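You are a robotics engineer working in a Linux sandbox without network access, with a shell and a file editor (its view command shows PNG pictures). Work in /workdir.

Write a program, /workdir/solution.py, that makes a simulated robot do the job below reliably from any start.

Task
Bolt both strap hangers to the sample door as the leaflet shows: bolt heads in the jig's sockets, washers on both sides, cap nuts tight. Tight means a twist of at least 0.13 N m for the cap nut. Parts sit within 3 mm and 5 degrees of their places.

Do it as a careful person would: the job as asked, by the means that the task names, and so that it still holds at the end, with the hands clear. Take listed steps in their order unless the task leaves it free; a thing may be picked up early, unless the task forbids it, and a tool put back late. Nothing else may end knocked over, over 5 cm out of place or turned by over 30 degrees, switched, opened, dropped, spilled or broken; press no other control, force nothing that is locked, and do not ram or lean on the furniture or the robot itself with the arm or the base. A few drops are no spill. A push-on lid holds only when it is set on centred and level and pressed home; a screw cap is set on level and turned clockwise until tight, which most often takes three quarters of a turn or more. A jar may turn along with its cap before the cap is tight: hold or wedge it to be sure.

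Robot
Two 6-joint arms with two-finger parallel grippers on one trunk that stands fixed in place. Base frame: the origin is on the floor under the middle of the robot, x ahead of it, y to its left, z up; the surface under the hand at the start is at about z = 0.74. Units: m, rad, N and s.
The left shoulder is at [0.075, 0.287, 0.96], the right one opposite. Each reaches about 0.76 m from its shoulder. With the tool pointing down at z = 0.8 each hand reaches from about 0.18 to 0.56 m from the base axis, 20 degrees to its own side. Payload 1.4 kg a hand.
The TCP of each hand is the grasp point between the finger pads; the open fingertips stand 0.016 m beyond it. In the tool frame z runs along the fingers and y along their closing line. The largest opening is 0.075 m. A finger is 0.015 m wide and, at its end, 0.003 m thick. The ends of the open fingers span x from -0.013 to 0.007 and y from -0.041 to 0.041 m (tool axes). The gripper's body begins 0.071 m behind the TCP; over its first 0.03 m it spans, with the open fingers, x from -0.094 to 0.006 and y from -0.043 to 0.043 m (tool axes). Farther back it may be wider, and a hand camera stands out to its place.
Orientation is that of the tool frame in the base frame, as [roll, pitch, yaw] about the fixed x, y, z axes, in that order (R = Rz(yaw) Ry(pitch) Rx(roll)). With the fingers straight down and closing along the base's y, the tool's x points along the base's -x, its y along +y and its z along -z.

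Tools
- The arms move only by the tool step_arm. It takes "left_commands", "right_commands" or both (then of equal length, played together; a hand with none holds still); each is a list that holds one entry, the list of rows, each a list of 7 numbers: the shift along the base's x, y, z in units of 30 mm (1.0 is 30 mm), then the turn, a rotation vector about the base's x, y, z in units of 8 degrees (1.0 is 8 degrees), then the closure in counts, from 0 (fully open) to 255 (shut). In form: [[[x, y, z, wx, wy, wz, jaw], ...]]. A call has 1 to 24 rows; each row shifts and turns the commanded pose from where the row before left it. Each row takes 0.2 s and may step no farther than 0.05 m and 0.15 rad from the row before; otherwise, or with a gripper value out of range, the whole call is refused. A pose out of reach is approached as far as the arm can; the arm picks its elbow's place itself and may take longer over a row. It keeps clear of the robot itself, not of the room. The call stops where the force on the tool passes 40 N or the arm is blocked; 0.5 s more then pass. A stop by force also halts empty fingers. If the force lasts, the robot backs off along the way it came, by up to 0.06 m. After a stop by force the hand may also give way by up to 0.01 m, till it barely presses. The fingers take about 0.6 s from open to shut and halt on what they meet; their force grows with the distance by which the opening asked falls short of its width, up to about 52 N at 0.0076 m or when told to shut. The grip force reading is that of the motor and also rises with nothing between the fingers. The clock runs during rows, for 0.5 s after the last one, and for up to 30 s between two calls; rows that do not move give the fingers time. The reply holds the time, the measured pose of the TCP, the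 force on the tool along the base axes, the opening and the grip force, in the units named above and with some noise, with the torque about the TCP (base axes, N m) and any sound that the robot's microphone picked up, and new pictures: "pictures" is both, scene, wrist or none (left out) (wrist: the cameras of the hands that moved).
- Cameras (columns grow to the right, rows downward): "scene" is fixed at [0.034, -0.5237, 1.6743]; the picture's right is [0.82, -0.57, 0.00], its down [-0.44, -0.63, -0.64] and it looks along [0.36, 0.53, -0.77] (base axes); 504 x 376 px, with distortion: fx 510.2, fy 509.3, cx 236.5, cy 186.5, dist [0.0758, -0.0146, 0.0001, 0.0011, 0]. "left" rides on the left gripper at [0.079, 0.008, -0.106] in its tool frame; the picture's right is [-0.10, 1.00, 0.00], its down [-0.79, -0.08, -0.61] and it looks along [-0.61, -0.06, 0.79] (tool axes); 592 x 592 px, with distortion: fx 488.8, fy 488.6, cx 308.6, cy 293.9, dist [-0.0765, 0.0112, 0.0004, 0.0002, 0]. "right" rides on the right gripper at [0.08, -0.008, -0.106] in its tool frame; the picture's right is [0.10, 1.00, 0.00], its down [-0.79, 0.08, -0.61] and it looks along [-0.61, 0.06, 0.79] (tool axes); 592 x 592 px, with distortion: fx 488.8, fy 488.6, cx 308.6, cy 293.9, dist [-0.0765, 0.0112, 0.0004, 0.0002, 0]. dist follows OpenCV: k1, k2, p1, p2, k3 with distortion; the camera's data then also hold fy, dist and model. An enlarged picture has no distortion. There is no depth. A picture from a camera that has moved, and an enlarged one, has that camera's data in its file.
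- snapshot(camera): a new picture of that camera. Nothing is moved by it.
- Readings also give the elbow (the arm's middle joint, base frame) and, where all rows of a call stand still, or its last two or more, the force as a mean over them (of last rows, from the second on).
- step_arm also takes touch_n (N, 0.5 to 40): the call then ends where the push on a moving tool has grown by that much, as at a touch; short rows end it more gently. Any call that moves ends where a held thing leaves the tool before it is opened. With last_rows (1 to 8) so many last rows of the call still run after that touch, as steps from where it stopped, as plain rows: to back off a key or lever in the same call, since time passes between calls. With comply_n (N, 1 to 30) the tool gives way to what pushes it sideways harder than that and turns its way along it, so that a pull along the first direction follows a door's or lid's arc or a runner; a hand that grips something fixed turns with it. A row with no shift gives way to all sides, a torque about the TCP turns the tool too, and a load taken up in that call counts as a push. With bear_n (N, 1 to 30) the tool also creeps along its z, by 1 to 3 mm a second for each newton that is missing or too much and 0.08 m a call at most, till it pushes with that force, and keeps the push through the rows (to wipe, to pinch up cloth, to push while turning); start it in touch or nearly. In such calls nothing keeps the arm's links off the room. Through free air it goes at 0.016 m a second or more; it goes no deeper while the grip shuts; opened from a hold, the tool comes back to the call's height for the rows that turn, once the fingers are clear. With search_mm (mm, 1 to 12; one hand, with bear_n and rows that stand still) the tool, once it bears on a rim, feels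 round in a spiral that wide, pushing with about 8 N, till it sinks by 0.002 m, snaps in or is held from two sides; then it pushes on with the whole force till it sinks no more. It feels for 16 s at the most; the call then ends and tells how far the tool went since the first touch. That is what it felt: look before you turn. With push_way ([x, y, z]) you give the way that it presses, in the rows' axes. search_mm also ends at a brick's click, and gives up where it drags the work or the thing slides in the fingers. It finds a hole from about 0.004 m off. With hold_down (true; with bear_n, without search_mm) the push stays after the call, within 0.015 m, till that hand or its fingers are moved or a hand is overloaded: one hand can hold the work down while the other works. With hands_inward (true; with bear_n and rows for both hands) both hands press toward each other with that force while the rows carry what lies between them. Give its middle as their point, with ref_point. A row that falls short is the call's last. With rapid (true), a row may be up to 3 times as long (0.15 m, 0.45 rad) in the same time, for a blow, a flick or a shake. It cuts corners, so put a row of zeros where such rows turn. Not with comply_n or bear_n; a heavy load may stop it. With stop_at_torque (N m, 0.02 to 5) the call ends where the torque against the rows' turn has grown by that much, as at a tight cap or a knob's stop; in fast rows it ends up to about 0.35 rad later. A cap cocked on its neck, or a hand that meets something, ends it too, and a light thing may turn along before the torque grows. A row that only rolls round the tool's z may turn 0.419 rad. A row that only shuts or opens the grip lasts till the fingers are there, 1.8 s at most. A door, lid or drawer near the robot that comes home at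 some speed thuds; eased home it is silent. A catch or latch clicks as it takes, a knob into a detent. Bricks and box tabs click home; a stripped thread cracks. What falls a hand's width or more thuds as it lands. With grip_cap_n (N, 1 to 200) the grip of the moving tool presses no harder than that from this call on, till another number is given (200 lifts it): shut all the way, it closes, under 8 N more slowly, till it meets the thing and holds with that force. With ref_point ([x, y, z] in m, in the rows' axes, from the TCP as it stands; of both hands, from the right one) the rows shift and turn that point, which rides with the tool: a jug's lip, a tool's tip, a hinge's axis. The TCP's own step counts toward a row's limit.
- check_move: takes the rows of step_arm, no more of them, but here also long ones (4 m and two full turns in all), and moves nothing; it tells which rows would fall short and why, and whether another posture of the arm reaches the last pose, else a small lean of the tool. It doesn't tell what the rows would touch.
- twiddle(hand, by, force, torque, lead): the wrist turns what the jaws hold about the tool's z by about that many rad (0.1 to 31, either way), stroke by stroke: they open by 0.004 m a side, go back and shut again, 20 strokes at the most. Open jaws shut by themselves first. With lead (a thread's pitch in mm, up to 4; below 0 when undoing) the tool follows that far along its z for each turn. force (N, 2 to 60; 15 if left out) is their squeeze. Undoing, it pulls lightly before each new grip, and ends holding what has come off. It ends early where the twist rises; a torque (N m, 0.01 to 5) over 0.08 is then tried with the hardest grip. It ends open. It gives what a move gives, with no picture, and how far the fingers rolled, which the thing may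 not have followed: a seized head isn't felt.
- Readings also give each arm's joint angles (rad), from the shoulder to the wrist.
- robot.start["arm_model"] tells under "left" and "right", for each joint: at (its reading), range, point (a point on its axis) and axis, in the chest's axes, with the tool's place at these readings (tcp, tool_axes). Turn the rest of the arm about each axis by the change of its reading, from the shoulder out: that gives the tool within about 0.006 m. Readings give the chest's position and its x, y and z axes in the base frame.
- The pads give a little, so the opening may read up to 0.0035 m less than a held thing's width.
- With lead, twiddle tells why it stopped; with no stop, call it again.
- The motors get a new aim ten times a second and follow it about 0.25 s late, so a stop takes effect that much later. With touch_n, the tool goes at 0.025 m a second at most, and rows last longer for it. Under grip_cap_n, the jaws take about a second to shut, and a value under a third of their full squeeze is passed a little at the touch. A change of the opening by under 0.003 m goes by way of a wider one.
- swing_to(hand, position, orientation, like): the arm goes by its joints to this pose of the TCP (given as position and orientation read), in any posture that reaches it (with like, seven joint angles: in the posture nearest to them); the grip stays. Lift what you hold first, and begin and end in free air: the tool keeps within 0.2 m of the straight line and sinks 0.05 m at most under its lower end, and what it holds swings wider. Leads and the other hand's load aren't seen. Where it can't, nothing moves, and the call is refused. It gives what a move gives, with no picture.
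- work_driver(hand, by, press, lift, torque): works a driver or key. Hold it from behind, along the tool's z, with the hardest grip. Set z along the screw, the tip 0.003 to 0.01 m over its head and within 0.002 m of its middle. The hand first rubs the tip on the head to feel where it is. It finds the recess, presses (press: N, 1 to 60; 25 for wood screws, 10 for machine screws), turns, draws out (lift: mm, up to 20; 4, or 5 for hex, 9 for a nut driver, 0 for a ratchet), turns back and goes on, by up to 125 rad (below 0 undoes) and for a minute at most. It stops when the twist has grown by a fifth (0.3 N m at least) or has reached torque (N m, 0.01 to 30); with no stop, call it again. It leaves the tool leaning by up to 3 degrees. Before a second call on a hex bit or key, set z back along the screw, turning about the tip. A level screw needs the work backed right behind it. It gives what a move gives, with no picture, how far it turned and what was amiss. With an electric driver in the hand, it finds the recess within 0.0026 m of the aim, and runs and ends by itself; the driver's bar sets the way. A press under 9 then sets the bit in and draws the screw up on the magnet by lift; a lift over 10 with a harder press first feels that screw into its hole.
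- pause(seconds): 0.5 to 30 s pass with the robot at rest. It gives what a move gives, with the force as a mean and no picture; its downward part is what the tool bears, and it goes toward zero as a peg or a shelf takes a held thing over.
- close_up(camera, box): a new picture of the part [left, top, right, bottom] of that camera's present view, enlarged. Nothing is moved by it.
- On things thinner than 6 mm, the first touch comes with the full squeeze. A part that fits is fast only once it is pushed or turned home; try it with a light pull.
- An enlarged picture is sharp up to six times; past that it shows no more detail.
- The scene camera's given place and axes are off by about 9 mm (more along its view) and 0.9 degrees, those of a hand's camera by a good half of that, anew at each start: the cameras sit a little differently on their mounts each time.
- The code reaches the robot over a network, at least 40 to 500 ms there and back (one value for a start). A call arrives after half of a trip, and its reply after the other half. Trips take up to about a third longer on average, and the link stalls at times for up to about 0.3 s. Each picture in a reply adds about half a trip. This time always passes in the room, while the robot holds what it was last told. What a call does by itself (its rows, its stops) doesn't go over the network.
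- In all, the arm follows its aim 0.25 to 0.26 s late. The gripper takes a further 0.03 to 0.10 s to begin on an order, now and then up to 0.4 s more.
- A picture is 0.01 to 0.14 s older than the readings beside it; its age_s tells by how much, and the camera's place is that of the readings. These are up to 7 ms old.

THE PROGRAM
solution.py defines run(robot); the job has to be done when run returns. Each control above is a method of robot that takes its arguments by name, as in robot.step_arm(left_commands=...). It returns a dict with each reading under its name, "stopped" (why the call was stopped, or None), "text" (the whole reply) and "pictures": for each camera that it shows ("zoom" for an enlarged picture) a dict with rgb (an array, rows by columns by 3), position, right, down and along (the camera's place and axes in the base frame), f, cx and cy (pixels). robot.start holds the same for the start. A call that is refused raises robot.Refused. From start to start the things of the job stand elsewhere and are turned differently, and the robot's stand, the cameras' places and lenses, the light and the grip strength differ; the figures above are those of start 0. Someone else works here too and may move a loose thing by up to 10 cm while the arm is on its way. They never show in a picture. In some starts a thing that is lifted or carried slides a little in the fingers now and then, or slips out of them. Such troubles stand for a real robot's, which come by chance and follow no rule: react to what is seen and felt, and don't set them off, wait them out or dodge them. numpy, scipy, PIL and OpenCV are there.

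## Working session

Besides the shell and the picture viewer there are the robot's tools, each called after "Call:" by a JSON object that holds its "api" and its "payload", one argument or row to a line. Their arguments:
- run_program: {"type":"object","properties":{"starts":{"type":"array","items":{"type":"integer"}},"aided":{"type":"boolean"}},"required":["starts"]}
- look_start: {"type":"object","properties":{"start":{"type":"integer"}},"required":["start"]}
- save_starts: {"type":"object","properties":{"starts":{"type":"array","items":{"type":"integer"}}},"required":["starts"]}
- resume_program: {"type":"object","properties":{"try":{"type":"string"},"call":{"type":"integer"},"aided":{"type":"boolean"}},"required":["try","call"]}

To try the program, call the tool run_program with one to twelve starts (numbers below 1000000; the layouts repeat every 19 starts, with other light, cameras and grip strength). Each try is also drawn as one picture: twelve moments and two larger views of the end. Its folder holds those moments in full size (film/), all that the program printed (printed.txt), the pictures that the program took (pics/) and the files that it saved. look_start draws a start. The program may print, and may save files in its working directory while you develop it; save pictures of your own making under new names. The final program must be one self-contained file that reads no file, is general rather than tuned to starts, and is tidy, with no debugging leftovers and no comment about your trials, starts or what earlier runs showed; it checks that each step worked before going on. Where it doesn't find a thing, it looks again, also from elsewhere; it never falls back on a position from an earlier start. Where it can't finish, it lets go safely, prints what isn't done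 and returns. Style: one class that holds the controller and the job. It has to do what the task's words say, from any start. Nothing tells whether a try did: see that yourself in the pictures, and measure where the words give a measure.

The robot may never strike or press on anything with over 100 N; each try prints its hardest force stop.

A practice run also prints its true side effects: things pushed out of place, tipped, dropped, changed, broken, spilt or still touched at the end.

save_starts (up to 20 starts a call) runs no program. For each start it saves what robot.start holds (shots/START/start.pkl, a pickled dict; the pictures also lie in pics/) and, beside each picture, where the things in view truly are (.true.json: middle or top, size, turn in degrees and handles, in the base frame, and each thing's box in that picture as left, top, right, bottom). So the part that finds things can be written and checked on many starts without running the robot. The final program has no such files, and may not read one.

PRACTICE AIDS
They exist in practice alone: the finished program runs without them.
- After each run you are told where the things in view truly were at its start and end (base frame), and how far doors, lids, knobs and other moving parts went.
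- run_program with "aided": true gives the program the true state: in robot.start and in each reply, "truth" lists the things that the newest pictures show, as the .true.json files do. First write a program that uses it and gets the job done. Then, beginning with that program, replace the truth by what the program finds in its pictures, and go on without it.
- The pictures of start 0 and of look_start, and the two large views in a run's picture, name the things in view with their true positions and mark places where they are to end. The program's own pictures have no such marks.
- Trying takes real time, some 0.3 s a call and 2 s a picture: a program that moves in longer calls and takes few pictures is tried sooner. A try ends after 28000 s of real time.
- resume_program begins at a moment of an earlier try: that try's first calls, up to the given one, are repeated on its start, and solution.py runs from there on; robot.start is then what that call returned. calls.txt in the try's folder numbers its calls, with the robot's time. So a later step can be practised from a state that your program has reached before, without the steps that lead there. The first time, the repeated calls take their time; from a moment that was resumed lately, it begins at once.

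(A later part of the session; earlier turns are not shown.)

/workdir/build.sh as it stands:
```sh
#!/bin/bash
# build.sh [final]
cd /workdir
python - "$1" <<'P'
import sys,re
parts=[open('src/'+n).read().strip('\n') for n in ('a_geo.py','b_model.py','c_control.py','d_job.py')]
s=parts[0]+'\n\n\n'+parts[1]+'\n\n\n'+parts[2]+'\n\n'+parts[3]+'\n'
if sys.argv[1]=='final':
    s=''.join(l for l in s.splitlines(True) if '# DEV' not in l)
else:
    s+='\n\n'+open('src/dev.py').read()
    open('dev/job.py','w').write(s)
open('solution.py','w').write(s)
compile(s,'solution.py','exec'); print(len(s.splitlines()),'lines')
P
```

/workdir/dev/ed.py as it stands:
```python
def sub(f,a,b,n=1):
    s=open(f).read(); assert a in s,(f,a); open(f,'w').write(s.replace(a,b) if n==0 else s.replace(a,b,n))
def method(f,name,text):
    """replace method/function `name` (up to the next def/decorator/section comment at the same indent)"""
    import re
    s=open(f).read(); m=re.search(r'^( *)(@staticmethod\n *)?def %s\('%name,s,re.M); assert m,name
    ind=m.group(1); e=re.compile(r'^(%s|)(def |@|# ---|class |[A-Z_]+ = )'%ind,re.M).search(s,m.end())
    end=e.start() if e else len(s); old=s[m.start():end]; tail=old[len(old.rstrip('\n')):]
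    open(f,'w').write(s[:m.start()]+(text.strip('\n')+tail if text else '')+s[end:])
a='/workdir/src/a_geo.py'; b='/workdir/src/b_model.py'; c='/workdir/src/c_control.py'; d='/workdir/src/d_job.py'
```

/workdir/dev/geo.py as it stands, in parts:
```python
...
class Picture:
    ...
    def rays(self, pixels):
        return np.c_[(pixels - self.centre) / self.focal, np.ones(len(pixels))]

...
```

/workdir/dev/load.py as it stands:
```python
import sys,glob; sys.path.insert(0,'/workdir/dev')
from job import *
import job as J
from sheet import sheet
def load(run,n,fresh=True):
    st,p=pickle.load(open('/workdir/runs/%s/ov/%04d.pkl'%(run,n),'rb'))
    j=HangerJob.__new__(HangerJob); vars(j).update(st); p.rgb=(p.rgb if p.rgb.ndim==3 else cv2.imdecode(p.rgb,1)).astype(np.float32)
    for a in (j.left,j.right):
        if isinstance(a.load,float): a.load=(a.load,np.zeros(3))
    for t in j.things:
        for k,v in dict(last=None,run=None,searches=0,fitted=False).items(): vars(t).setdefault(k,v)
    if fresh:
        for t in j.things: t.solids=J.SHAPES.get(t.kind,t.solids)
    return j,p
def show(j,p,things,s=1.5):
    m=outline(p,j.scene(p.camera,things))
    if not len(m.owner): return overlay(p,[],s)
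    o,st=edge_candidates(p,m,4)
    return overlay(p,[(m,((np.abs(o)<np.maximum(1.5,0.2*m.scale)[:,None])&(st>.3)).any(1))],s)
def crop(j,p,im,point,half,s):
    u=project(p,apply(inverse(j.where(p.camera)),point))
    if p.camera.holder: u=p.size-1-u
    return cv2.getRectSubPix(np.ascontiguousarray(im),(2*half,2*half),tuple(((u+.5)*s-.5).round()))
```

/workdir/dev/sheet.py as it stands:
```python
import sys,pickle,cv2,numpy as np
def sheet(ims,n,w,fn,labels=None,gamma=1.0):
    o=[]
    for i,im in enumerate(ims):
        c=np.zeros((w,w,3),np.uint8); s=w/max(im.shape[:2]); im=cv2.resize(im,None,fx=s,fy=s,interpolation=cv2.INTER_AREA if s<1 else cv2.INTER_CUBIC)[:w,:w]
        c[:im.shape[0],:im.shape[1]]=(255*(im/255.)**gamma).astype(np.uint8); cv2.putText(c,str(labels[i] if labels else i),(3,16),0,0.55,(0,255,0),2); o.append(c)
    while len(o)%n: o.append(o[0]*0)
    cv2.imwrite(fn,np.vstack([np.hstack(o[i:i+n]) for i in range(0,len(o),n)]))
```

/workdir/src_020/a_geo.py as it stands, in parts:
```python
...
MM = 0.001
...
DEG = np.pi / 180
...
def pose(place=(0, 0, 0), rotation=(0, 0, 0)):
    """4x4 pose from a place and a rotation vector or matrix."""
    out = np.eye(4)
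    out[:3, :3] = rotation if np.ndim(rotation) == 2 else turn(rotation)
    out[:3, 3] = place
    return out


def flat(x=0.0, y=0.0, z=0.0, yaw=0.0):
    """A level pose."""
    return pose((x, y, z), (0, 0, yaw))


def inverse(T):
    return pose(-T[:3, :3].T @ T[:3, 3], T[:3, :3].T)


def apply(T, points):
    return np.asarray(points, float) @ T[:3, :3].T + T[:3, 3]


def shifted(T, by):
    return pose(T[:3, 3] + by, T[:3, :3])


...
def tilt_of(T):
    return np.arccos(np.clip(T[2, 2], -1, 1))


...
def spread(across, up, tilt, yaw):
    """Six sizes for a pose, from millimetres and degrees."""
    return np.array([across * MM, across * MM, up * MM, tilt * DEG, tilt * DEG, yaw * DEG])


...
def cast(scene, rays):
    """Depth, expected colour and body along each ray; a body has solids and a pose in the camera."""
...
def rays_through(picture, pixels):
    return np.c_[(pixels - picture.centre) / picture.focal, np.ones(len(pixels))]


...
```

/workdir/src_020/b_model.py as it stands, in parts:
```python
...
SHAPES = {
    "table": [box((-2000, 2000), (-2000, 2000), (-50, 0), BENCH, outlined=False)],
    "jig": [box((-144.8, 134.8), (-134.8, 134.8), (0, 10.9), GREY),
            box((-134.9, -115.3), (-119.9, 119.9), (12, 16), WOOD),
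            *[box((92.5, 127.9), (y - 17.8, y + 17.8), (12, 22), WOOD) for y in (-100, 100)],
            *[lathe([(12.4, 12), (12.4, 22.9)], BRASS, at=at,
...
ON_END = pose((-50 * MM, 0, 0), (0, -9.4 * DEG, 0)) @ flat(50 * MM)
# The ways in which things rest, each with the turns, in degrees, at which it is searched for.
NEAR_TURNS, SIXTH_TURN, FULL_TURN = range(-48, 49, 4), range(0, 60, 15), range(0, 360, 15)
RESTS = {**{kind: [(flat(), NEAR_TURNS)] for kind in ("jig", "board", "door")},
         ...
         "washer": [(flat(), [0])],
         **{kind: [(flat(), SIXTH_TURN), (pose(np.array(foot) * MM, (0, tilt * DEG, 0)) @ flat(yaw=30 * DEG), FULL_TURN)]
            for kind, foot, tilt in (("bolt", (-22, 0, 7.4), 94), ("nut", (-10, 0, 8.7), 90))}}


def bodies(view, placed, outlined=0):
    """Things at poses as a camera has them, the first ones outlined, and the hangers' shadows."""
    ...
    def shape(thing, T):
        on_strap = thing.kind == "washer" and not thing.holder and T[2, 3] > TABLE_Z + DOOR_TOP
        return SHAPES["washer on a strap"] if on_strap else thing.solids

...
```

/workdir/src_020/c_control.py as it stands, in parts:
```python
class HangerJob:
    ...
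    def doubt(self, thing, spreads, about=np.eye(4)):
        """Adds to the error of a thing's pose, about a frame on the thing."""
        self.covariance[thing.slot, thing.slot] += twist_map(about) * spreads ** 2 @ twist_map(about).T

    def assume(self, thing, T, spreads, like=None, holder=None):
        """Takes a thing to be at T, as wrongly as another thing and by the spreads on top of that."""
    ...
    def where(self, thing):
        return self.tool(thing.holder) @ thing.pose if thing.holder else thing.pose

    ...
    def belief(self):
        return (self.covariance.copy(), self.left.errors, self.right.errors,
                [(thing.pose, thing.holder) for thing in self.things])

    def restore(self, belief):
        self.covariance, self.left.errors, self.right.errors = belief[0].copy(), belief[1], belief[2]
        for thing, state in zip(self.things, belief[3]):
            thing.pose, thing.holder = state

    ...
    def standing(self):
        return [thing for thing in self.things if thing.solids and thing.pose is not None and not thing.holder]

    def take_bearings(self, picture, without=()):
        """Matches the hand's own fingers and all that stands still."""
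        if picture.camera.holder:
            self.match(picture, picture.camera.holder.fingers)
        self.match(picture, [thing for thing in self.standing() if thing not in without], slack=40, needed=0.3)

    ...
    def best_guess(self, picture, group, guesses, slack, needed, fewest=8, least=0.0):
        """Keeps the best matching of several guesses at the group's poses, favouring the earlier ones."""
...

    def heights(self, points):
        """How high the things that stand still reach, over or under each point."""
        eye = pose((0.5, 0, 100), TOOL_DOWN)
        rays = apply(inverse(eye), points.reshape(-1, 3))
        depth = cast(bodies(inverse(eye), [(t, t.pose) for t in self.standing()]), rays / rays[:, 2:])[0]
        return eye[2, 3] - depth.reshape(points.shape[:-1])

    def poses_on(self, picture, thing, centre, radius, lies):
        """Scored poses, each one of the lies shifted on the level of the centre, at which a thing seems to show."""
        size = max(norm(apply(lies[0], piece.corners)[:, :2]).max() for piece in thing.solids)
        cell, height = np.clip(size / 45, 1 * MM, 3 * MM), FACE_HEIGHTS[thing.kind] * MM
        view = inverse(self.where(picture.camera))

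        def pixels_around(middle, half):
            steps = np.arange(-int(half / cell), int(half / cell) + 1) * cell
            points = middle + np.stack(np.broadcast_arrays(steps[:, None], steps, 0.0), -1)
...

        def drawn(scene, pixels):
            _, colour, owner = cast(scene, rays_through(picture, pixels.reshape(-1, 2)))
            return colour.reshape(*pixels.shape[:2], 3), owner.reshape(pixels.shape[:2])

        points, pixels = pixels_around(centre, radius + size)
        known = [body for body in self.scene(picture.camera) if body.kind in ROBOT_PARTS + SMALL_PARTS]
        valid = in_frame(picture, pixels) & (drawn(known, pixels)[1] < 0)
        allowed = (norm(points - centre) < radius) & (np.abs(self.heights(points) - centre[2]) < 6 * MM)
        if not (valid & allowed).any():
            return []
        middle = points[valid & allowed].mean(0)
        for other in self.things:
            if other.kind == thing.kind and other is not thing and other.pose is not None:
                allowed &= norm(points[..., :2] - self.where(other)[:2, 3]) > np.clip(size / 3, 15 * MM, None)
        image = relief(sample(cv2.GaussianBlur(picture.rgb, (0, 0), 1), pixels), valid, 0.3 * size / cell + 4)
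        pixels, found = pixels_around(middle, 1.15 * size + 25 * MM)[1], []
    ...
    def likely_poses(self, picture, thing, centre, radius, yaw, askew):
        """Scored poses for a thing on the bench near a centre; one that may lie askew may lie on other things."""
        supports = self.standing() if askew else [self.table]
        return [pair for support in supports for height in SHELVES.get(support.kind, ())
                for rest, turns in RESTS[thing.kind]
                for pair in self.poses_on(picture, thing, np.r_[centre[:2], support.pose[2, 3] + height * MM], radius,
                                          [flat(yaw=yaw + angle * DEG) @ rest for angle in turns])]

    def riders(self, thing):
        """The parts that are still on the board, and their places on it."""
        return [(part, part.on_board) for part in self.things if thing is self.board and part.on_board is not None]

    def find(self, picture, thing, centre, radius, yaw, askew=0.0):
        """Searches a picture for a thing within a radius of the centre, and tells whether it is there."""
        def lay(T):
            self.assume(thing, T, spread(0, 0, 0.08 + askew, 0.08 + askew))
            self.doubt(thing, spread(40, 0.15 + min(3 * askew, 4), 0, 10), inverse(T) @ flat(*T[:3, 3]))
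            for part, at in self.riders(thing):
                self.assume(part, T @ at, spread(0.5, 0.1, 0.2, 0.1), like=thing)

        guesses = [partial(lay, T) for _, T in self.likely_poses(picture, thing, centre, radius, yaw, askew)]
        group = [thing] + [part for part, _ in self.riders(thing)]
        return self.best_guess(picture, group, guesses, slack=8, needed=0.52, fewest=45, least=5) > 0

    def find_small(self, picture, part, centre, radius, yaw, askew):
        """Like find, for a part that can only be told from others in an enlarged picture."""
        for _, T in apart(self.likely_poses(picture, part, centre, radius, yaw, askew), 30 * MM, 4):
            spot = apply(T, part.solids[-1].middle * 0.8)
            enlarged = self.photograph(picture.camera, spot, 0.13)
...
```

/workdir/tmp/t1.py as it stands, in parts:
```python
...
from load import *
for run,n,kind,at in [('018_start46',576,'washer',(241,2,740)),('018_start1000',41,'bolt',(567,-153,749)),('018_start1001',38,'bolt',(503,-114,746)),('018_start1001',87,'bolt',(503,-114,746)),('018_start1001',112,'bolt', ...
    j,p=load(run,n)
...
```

View /workdir/tmp/a.png

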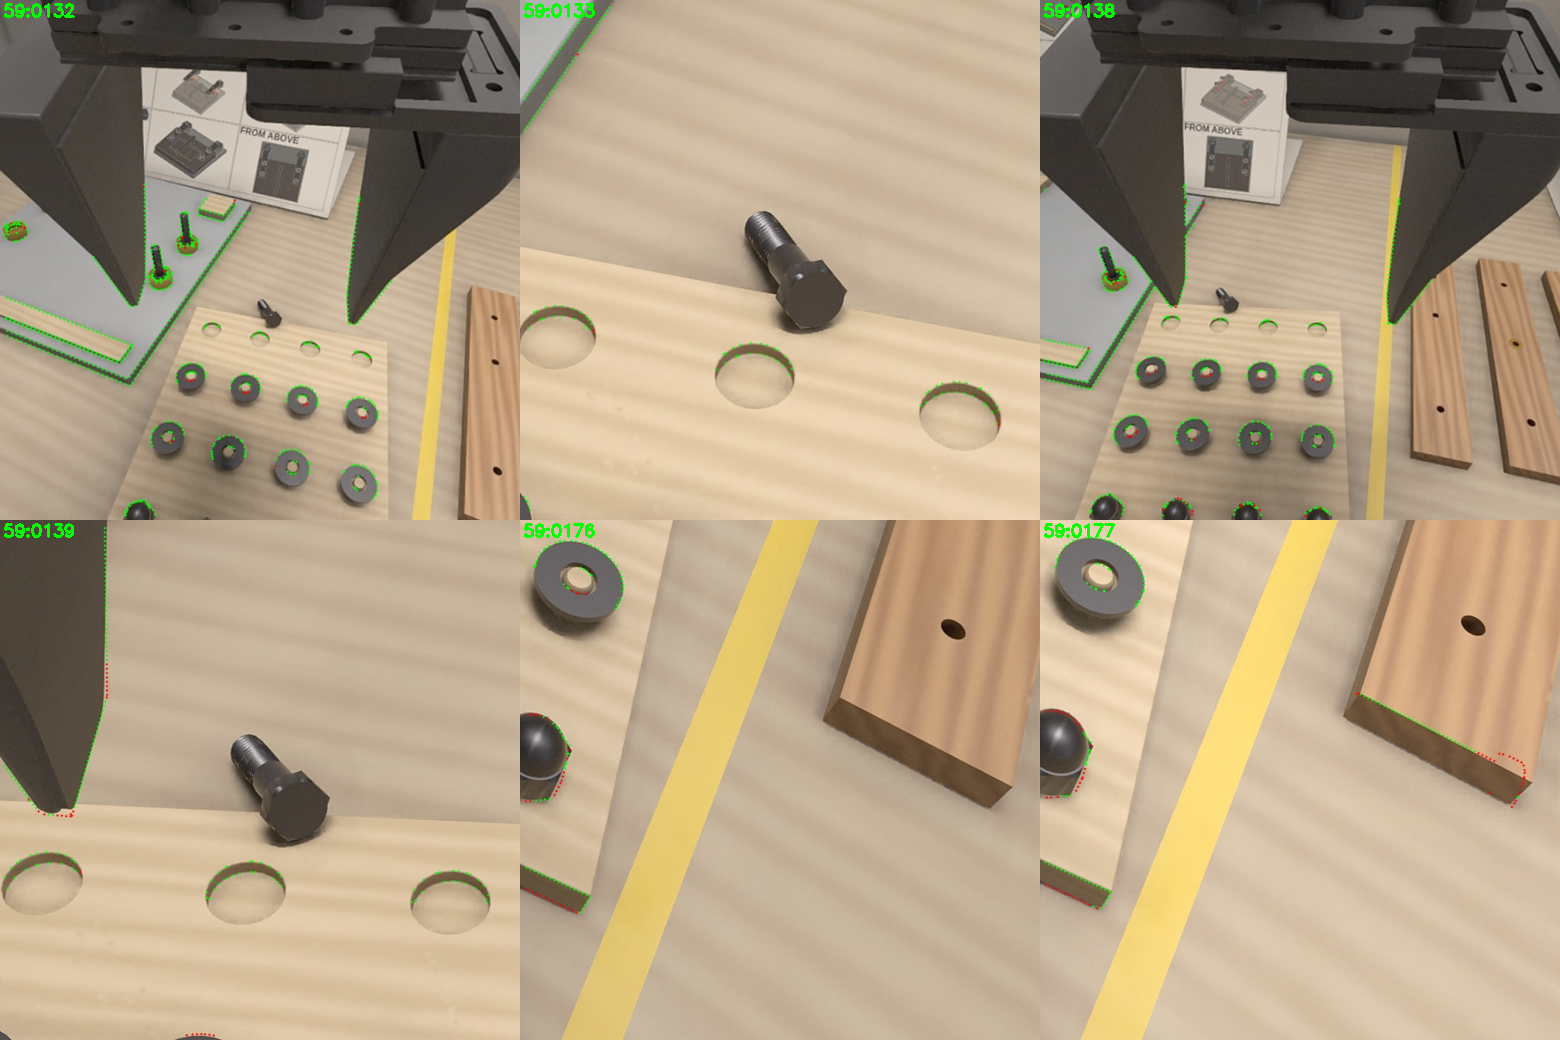

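```bash
cd /workdir; cat > tmp/e1.py <<'P'
import sys; sys.path.insert(0,'dev')
from ed import *
sub(b,'''# The ways in which things rest, each with the turns, in degrees, at which it is searched for.
''','''

def tipped(kind, degrees):
    """A small part tipped over so far, with its middle above the origin and its lowest point level with it."""
    T = pose(rotation=(0, degrees * DEG, 0)) @ flat(yaw=30 * DEG)
    corners = apply(T, np.concatenate([piece.corners for piece in SHAPES[kind]]))
    return shifted(T, (-(corners[:, 0].min() + corners[:, 0].max()) / 2, 0, -corners[:, 2].min()))


def turned(rest, degrees, yaw=0.0):
    return [flat(yaw=yaw + angle * DEG) @ rest for angle in degrees]


# The ways in which things rest, each with the turns, in degrees, at which it is searched for.
''')
sub(b,'''         **{kind: [(flat(), SIXTH_TURN), (pose(np.array(foot) * MM, (0, tilt * DEG, 0)) @ flat(yaw=30 * DEG), FULL_TURN)]
            for kind, foot, tilt in (("bolt", (-22, 0, 7.4), 94), ("nut", (-10, 0, 8.7), 90))}}
''','''         "bolt": [(flat(), SIXTH_TURN), (tipped("bolt", 94), FULL_TURN)],
         "nut": [(flat(), SIXTH_TURN), (tipped("nut", 90), FULL_TURN)]}
# The tilts, in degrees, at which a small part that leans on something is searched for.
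LEANING = {"bolt": (18, 55, 75, 112, 130), "washer": (20, 40, 60), "nut": (25, 60, 120)}
''')
sub(c,'''    def heights(self, points):
        """How high the things that stand still reach, over or under each point."""''','''    def heights(self, points, without=None):
        """How high the things that stand still reach, over or under each point."""''')
sub(c,'''        depth = cast(bodies(inverse(eye), [(t, t.pose) for t in self.standing()]), rays / rays[:, 2:])[0]
        return eye[2, 3] - depth.reshape(points.shape[:-1])''','''        scene = bodies(inverse(eye), [(thing, thing.pose) for thing in self.standing() if thing is not without])
        return eye[2, 3] - cast(scene, rays / rays[:, 2:])[0].reshape(points.shape[:-1])''')
sub(c,'def poses_on(self, picture, thing, centre, radius, lies):','def poses_on(self, picture, thing, centre, radius, lies, uneven=6 * MM):')
sub(c,'(np.abs(self.heights(points) - centre[2]) < 6 * MM)','(np.abs(self.heights(points) - centre[2]) < uneven)')
sub(c,'''                                          [flat(yaw=yaw + angle * DEG) @ rest for angle in turns])]''','''                                          turned(rest, turns, yaw))]''')
method(c,'find','''
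    def find(self, picture, thing, centre, radius, yaw, askew=0.0):
        """Searches a picture for a thing within a radius of the centre, and tells whether it is there."""
        def lay(T, tilt):
            self.assume(thing, T, spread(0, 0, 0.08 + tilt, 0.08 + tilt))
            self.doubt(thing, spread(40, 0.15 + min(3 * tilt, 2 + tilt), 0, 10), inverse(T) @ flat(*T[:3, 3]))
            for part, at in self.riders(thing):
                self.assume(part, T @ at, spread(0.5, 0.1, 0.2, 0.1), like=thing)

        guesses = [partial(lay, T, askew) for _, T in self.likely_poses(picture, thing, centre, radius, yaw, askew)]
        for degrees in LEANING.get(thing.kind, ()) if askew else ():
            lies = turned(tipped(thing.kind, degrees), FULL_TURN)
            guesses += [partial(lay, T, 7) for _, T in self.poses_on(picture, thing, centre, radius, lies, np.inf)[:2]]
        group = [thing] + [part for part, _ in self.riders(thing)]
        return self.best_guess(picture, group, guesses, slack=8, needed=0.52, fewest=45, least=5) > 0
''')
P
python tmp/e1.py; grep -n "turned" src/*.py | head -20; ./build.sh
cat > tmp/t2.py <<'P'
import sys; sys.path.insert(0,'dev')
from load import *
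from multiprocessing import Pool
def one(a):
    run,n,kind=a
    j,p=load(run,n)
    c=[t for t in j.things if t.kind==kind and t.pose is None]
    if not c or p.focal[0]<1000: return None
    part=c[0]
    j.take_bearings(p)
    cam=j.where(p.camera); ray=cam[:3,:3]@rays_through(p,np.array([p.size/2]))[0]
    at=cam[:3,3]+ray*(0.748-cam[2,3])/ray[2]
    res=[]
    m=j.match
    def match(pic,g,*a):
        pic.weights=np.zeros(1); t0=tilt_of(part.pose)/DEG
        s=m(pic,g,*a); 
        if s: res.append('%.0f/%d/%.2f t%.0f>%.0f z%.1f'%(s,len(pic.weights),pic.weights.mean(),t0,tilt_of(part.pose)/DEG,part.pose[2,3]/MM))
        return s
    j.match=match
    t=time.time()
    ok=j.find(p,part,at,30*MM,0,2)
    return run,n,kind,ok,'%.0fs'%(time.time()-t),None if part.pose is None else (apply(part.pose,(0,0,{'bolt':.022,'washer':.00125,'nut':.01}[kind]))/MM,round(tilt_of(part.pose)/DEG)),res
jobs=[('020_start59',n,'bolt') for n in range(133,200) if os.path.exists('runs/020_start59/ov/%04d.pkl'%n)]
jobs+=[('018_start46',576,'washer'),('018_start1000',41,'bolt'),('018_start1001',38,'bolt'),('018_start1001',87,'bolt'),('018_start1001',112,'bolt'),('018_start1002',60,'bolt'),('018_start1002',84,'bolt'),('018_start1002',103,'bolt'),('018_start1002',142,'bolt'),('018_start51',620,'nut')]
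with Pool(4) as P:
    for r in P.imap(one,jobs):
        if r and (r[3] or r[6]): print(*r,flush=True)
P
nproc; time python tmp/t2.py
```

```text
src/b_model.py:66:def turned(rest, degrees, yaw=0.0):
src/c_control.py:281:                                          turned(rest, turns, yaw))]
src/c_control.py:297:            lies = turned(tipped(thing.kind, degrees), FULL_TURN)
src/d_job.py:31:        """How far the elbow is bent where the hand grips a part at T, however the part's flats are turned."""
src/d_job.py:128:        """Finds how a six-sided part is turned about its axis."""
src/d_job.py:526:        """Turns a nut's pose as the hand has turned, and down its thread if the jaws held it."""
src/d_job.py:527:        turned = yaw_of(inverse(nut.pose) @ self.tool(arm) @ inverse(grip))
src/d_job.py:528:        run = -turned * PITCH / (2 * np.pi) * self.on_flats(arm)
src/d_job.py:530:        self.assume(nut, nut.pose @ flat(z=-sunk, yaw=turned), spread(0.1, 0.1, 0, 0), nut)
src/d_job.py:571:            self.note("TIGHT %.0f" % (angle / DEG), "turned %.1f" % (yaw_of(inverse(nut.pose) @ self.tool(arm) @ inverse(grip)) / DEG), reply[arm.name + "_torque"], reply[arm.name + "_wrist_force"], "gap %.1f" % (arm.gap / MM))  # DEV
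1935 lines
2
020_start59 133 bolt False 17s None ['3/89/0.55 t112>117 z794.8', '1/96/0.53 t130>119 z805.3']
020_start59 139 bolt False 20s None ['0/52/0.52 t55>47 z765.0', '0/84/0.52 t75>109 z755.7', '2/89/0.55 t112>116 z792.3', '2/92/0.54 t130>118 z804.3']
020_start59 140 bolt False 18s None ['1/52/0.54 t55>47 z765.5', '1/86/0.54 t112>116 z795.6', '3/94/0.55 t130>119 z807.7']
020_start59 145 bolt False 24s None ['3/106/0.55 t112>121 z816.9']
020_start59 147 bolt False 22s None ['2/105/0.53 t94>91 z776.5', '1/103/0.53 t94>91 z784.2', '2/107/0.54 t94>93 z782.2', '5/107/0.56 t94>89 z779.1']
020_start59 148 bolt False 22s None ['3/104/0.55 t94>91 z776.0', '3/103/0.54 t94>90 z783.8']
020_start59 151 bolt False 22s None ['1/88/0.53 t112>115 z790.7', '1/90/0.53 t130>116 z798.2']
020_start59 157 bolt False 19s None ['2/96/0.54 t18>15 z763.5', '1/89/0.53 t112>113 z767.5']
020_start59 158 bolt True 17s (array([ 530.59, -170.16,  754.99]), 114) ['7/71/0.61 t18>15 z755.2', '6/91/0.58 t112>116 z783.7', '19/87/0.74 t130>114 z763.9']
020_start59 163 bolt False 18s None ['0/81/0.52 t112>113 z774.1']
020_start59 164 bolt False 18s None ['3/58/0.56 t55>49 z748.6', '0/84/0.52 t112>114 z777.6']
020_start59 169 bolt False 17s None ['0/88/0.52 t94>95 z751.5', '2/68/0.55 t55>40 z731.2']
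020_start59 171 bolt True 20s (array([ 536.69, -172.53,  744.36]), 96) ['5/52/0.62 t94>96 z746.5']
020_start59 175 bolt True 18s (array([ 513.44, -176.96,  769.62]), 38) ['11/76/0.66 t18>38 z752.3', '0/85/0.52 t112>116 z797.9']
020_start59 176 bolt True 10s (array([ 421.78, -380.66,  733.15]), 77) ['14/98/0.67 t75>77 z728.2']
020_start59 195 bolt False 7s None ['4/108/0.55 t94>93 z735.7', '4/110/0.55 t94>88 z736.9', '3/109/0.54 t94>91 z736.9']
018_start46 576 washer True 2s (array([240.99,   1.84, 741.41]), 0) ['39/104/0.89 t0>0 z740.2', '32/90/0.87 t60>56 z746.7']
018_start1000 41 bolt True 19s (array([ 586.45, -150.07,  773.17]), 28) ['10/54/0.71 t18>28 z753.8', '9/71/0.64 t112>118 z795.3']
018_start1001 38 bolt True 17s (array([ 500.6 , -115.08,  744.93]), 93) ['31/95/0.85 t94>93 z746.2', '32/99/0.84 t94>93 z746.2', '13/70/0.70 t55>66 z733.1', '9/100/0.61 t75>54 z732.1', '32/98/0.85 t112>94 z747.6', '16/70/0.75 t130>145 z763.4']
018_start1001 87 bolt True 16s (array([ 501.77, -112.57,  743.91]), 95) ['20/101/0.72 t94>94 z745.4', '24/91/0.78 t112>95 z745.9', '14/97/0.67 t130>140 z764.2']
018_start1001 112 bolt True 10s (array([346.36,  23.55, 763.24]), 0) ['30/89/0.86 t0>0 z741.2', '9/86/0.63 t94>92 z754.7', '1/96/0.53 t18>11 z742.5', '31/94/0.84 t18>0 z742.7', '11/88/0.65 t75>93 z763.9', '14/91/0.67 t112>92 z759.7']
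018_start1002 60 bolt True 12s (array([515.91,  80.82, 758.82]), 94) ['14/59/0.76 t0>5 z741.3', '19/90/0.73 t94>94 z760.4', '18/91/0.72 t94>94 z760.1', '14/59/0.75 t0>5 z741.2', '20/92/0.73 t94>94 z760.3', '20/92/0.74 t94>94 z760.2', '15/47/0.84 t18>13 z737.6', '2/59/0.55 t55>42 z769.2', '15/87/0.69 t112>95 z761.8', '0/55/0.52 t130>143 z771.5']
018_start1002 103 bolt True 8s (array([287.62, 240.03, 742.35]), 94) ['4/107/0.56 t94>95 z747.0', '10/102/0.62 t94>94 z743.1', '12/104/0.64 t94>94 z744.0']
018_start1002 142 bolt True 8s (array([331.87,  31.04, 745.93]), 96) ['28/100/0.80 t94>96 z748.3', '28/98/0.81 t94>97 z748.8', '29/98/0.82 t75>92 z747.1', '30/97/0.83 t112>93 z748.1']
018_start51 620 nut True 3s (array([ 306.24, -250.25,  762.95]), 4) ['7/71/0.61 t0>3 z754.3', '9/75/0.64 t0>4 z753.0']
real	2m52.640s
user	5m28.019s
sys	0m10.831s
```

```bash
cd /workdir; cat > tmp/t3.py <<'P'
import sys; sys.path.insert(0,'dev')
from load import *
ims=[]
for run,n,at in [('020_start59',133,(538,-166,748)),('018_start1000',41,(567,-153,749)),('018_start1002',84,(385,295,747))]:
    j,p=load(run,n); kind='bolt'
    part=[t for t in j.things if t.kind==kind and t.pose is None][0]
    j.take_bearings(p); at=np.array(at)*MM
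    found=[]
    for d in (55,75,94,112,130):
        for spin in (0,30):
            f=j.poses_on(p,part,at,30*MM,turned(tipped(kind,d)@flat(yaw=spin*DEG),FULL_TURN),np.inf)[:1]
            found+=[(s,d,spin,T) for s,T in f]
    found.sort(key=lambda a:-a[0])
    print([(round(float(s),2),d,sp) for s,d,sp,T in found])
    b=j.belief()
    for s,d,spin,T in found[:3]:
        j.restore(b)
        j.assume(part,T,spread(0,0,7,7)); j.doubt(part,spread(40,9,0,10),inverse(T)@flat(*T[:3,3]))
        ims.append(crop(j,p,show(j,p,[part],1.5),at,170,1.5))
        r=j.match(p,[part],8,0.3,45)
        print(run,n,d,spin,round(r),p.weights.mean().round(2),apply(part.pose,(0,0,.022))/MM,round(tilt_of(part.pose)/DEG))
        ims.append(crop(j,p,show(j,p,[part],1.5),at,170,1.5))
rows=[np.hstack([cv2.resize(i,(280,280)) for i in ims[k:k+6]]) for k in range(0,18,6)]
cv2.imwrite('tmp/a.png',np.vstack(rows))
P
python tmp/t3.py
```

```text
[(0.69, 112, 30), (0.69, 112, 0), (0.62, 94, 30), (0.62, 130, 30), (0.62, 130, 0), (0.61, 94, 0), (0.56, 55, 0), (0.56, 55, 30), (0.56, 75, 30), (0.55, 75, 0)]
020_start59 133 112 30 14 0.45 [ 505.7  -177.58  784.13] 117
020_start59 133 112 0 21 0.51 [ 504.81 -177.65  785.09] 117
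020_start59 133 94 30 3 0.33 [ 504.7  -180.17  781.81] 123
[(0.73, 112, 30), (0.72, 112, 0), (0.65, 130, 30), (0.65, 130, 0), (0.63, 55, 0), (0.62, 55, 30), (0.52, 75, 0), (0.52, 75, 30), (0.48, 94, 0), (0.48, 94, 30)]
018_start1000 41 112 30 22 0.6 [ 574.55 -154.    787.97] 118
018_start1000 41 112 0 22 0.63 [ 577.99 -151.72  783.42] 117
018_start1000 41 130 30 21 0.61 [ 572.24 -153.59  791.88] 119
[(0.53, 112, 0), (0.53, 75, 0), (0.53, 112, 30), (0.52, 55, 0), (0.52, 94, 0), (0.52, 75, 30), (0.52, 94, 30), (0.52, 55, 30), (0.52, 130, 30), (0.51, 130, 0)]
018_start1002 84 112 0 0 0.88 [381.28 276.95 758.81] 112
018_start1002 84 75 0 0 0.91 [380.79 276.8  759.59] 75
018_start1002 84 112 30 0 0.84 [381.28 276.95 758.81] 112
```

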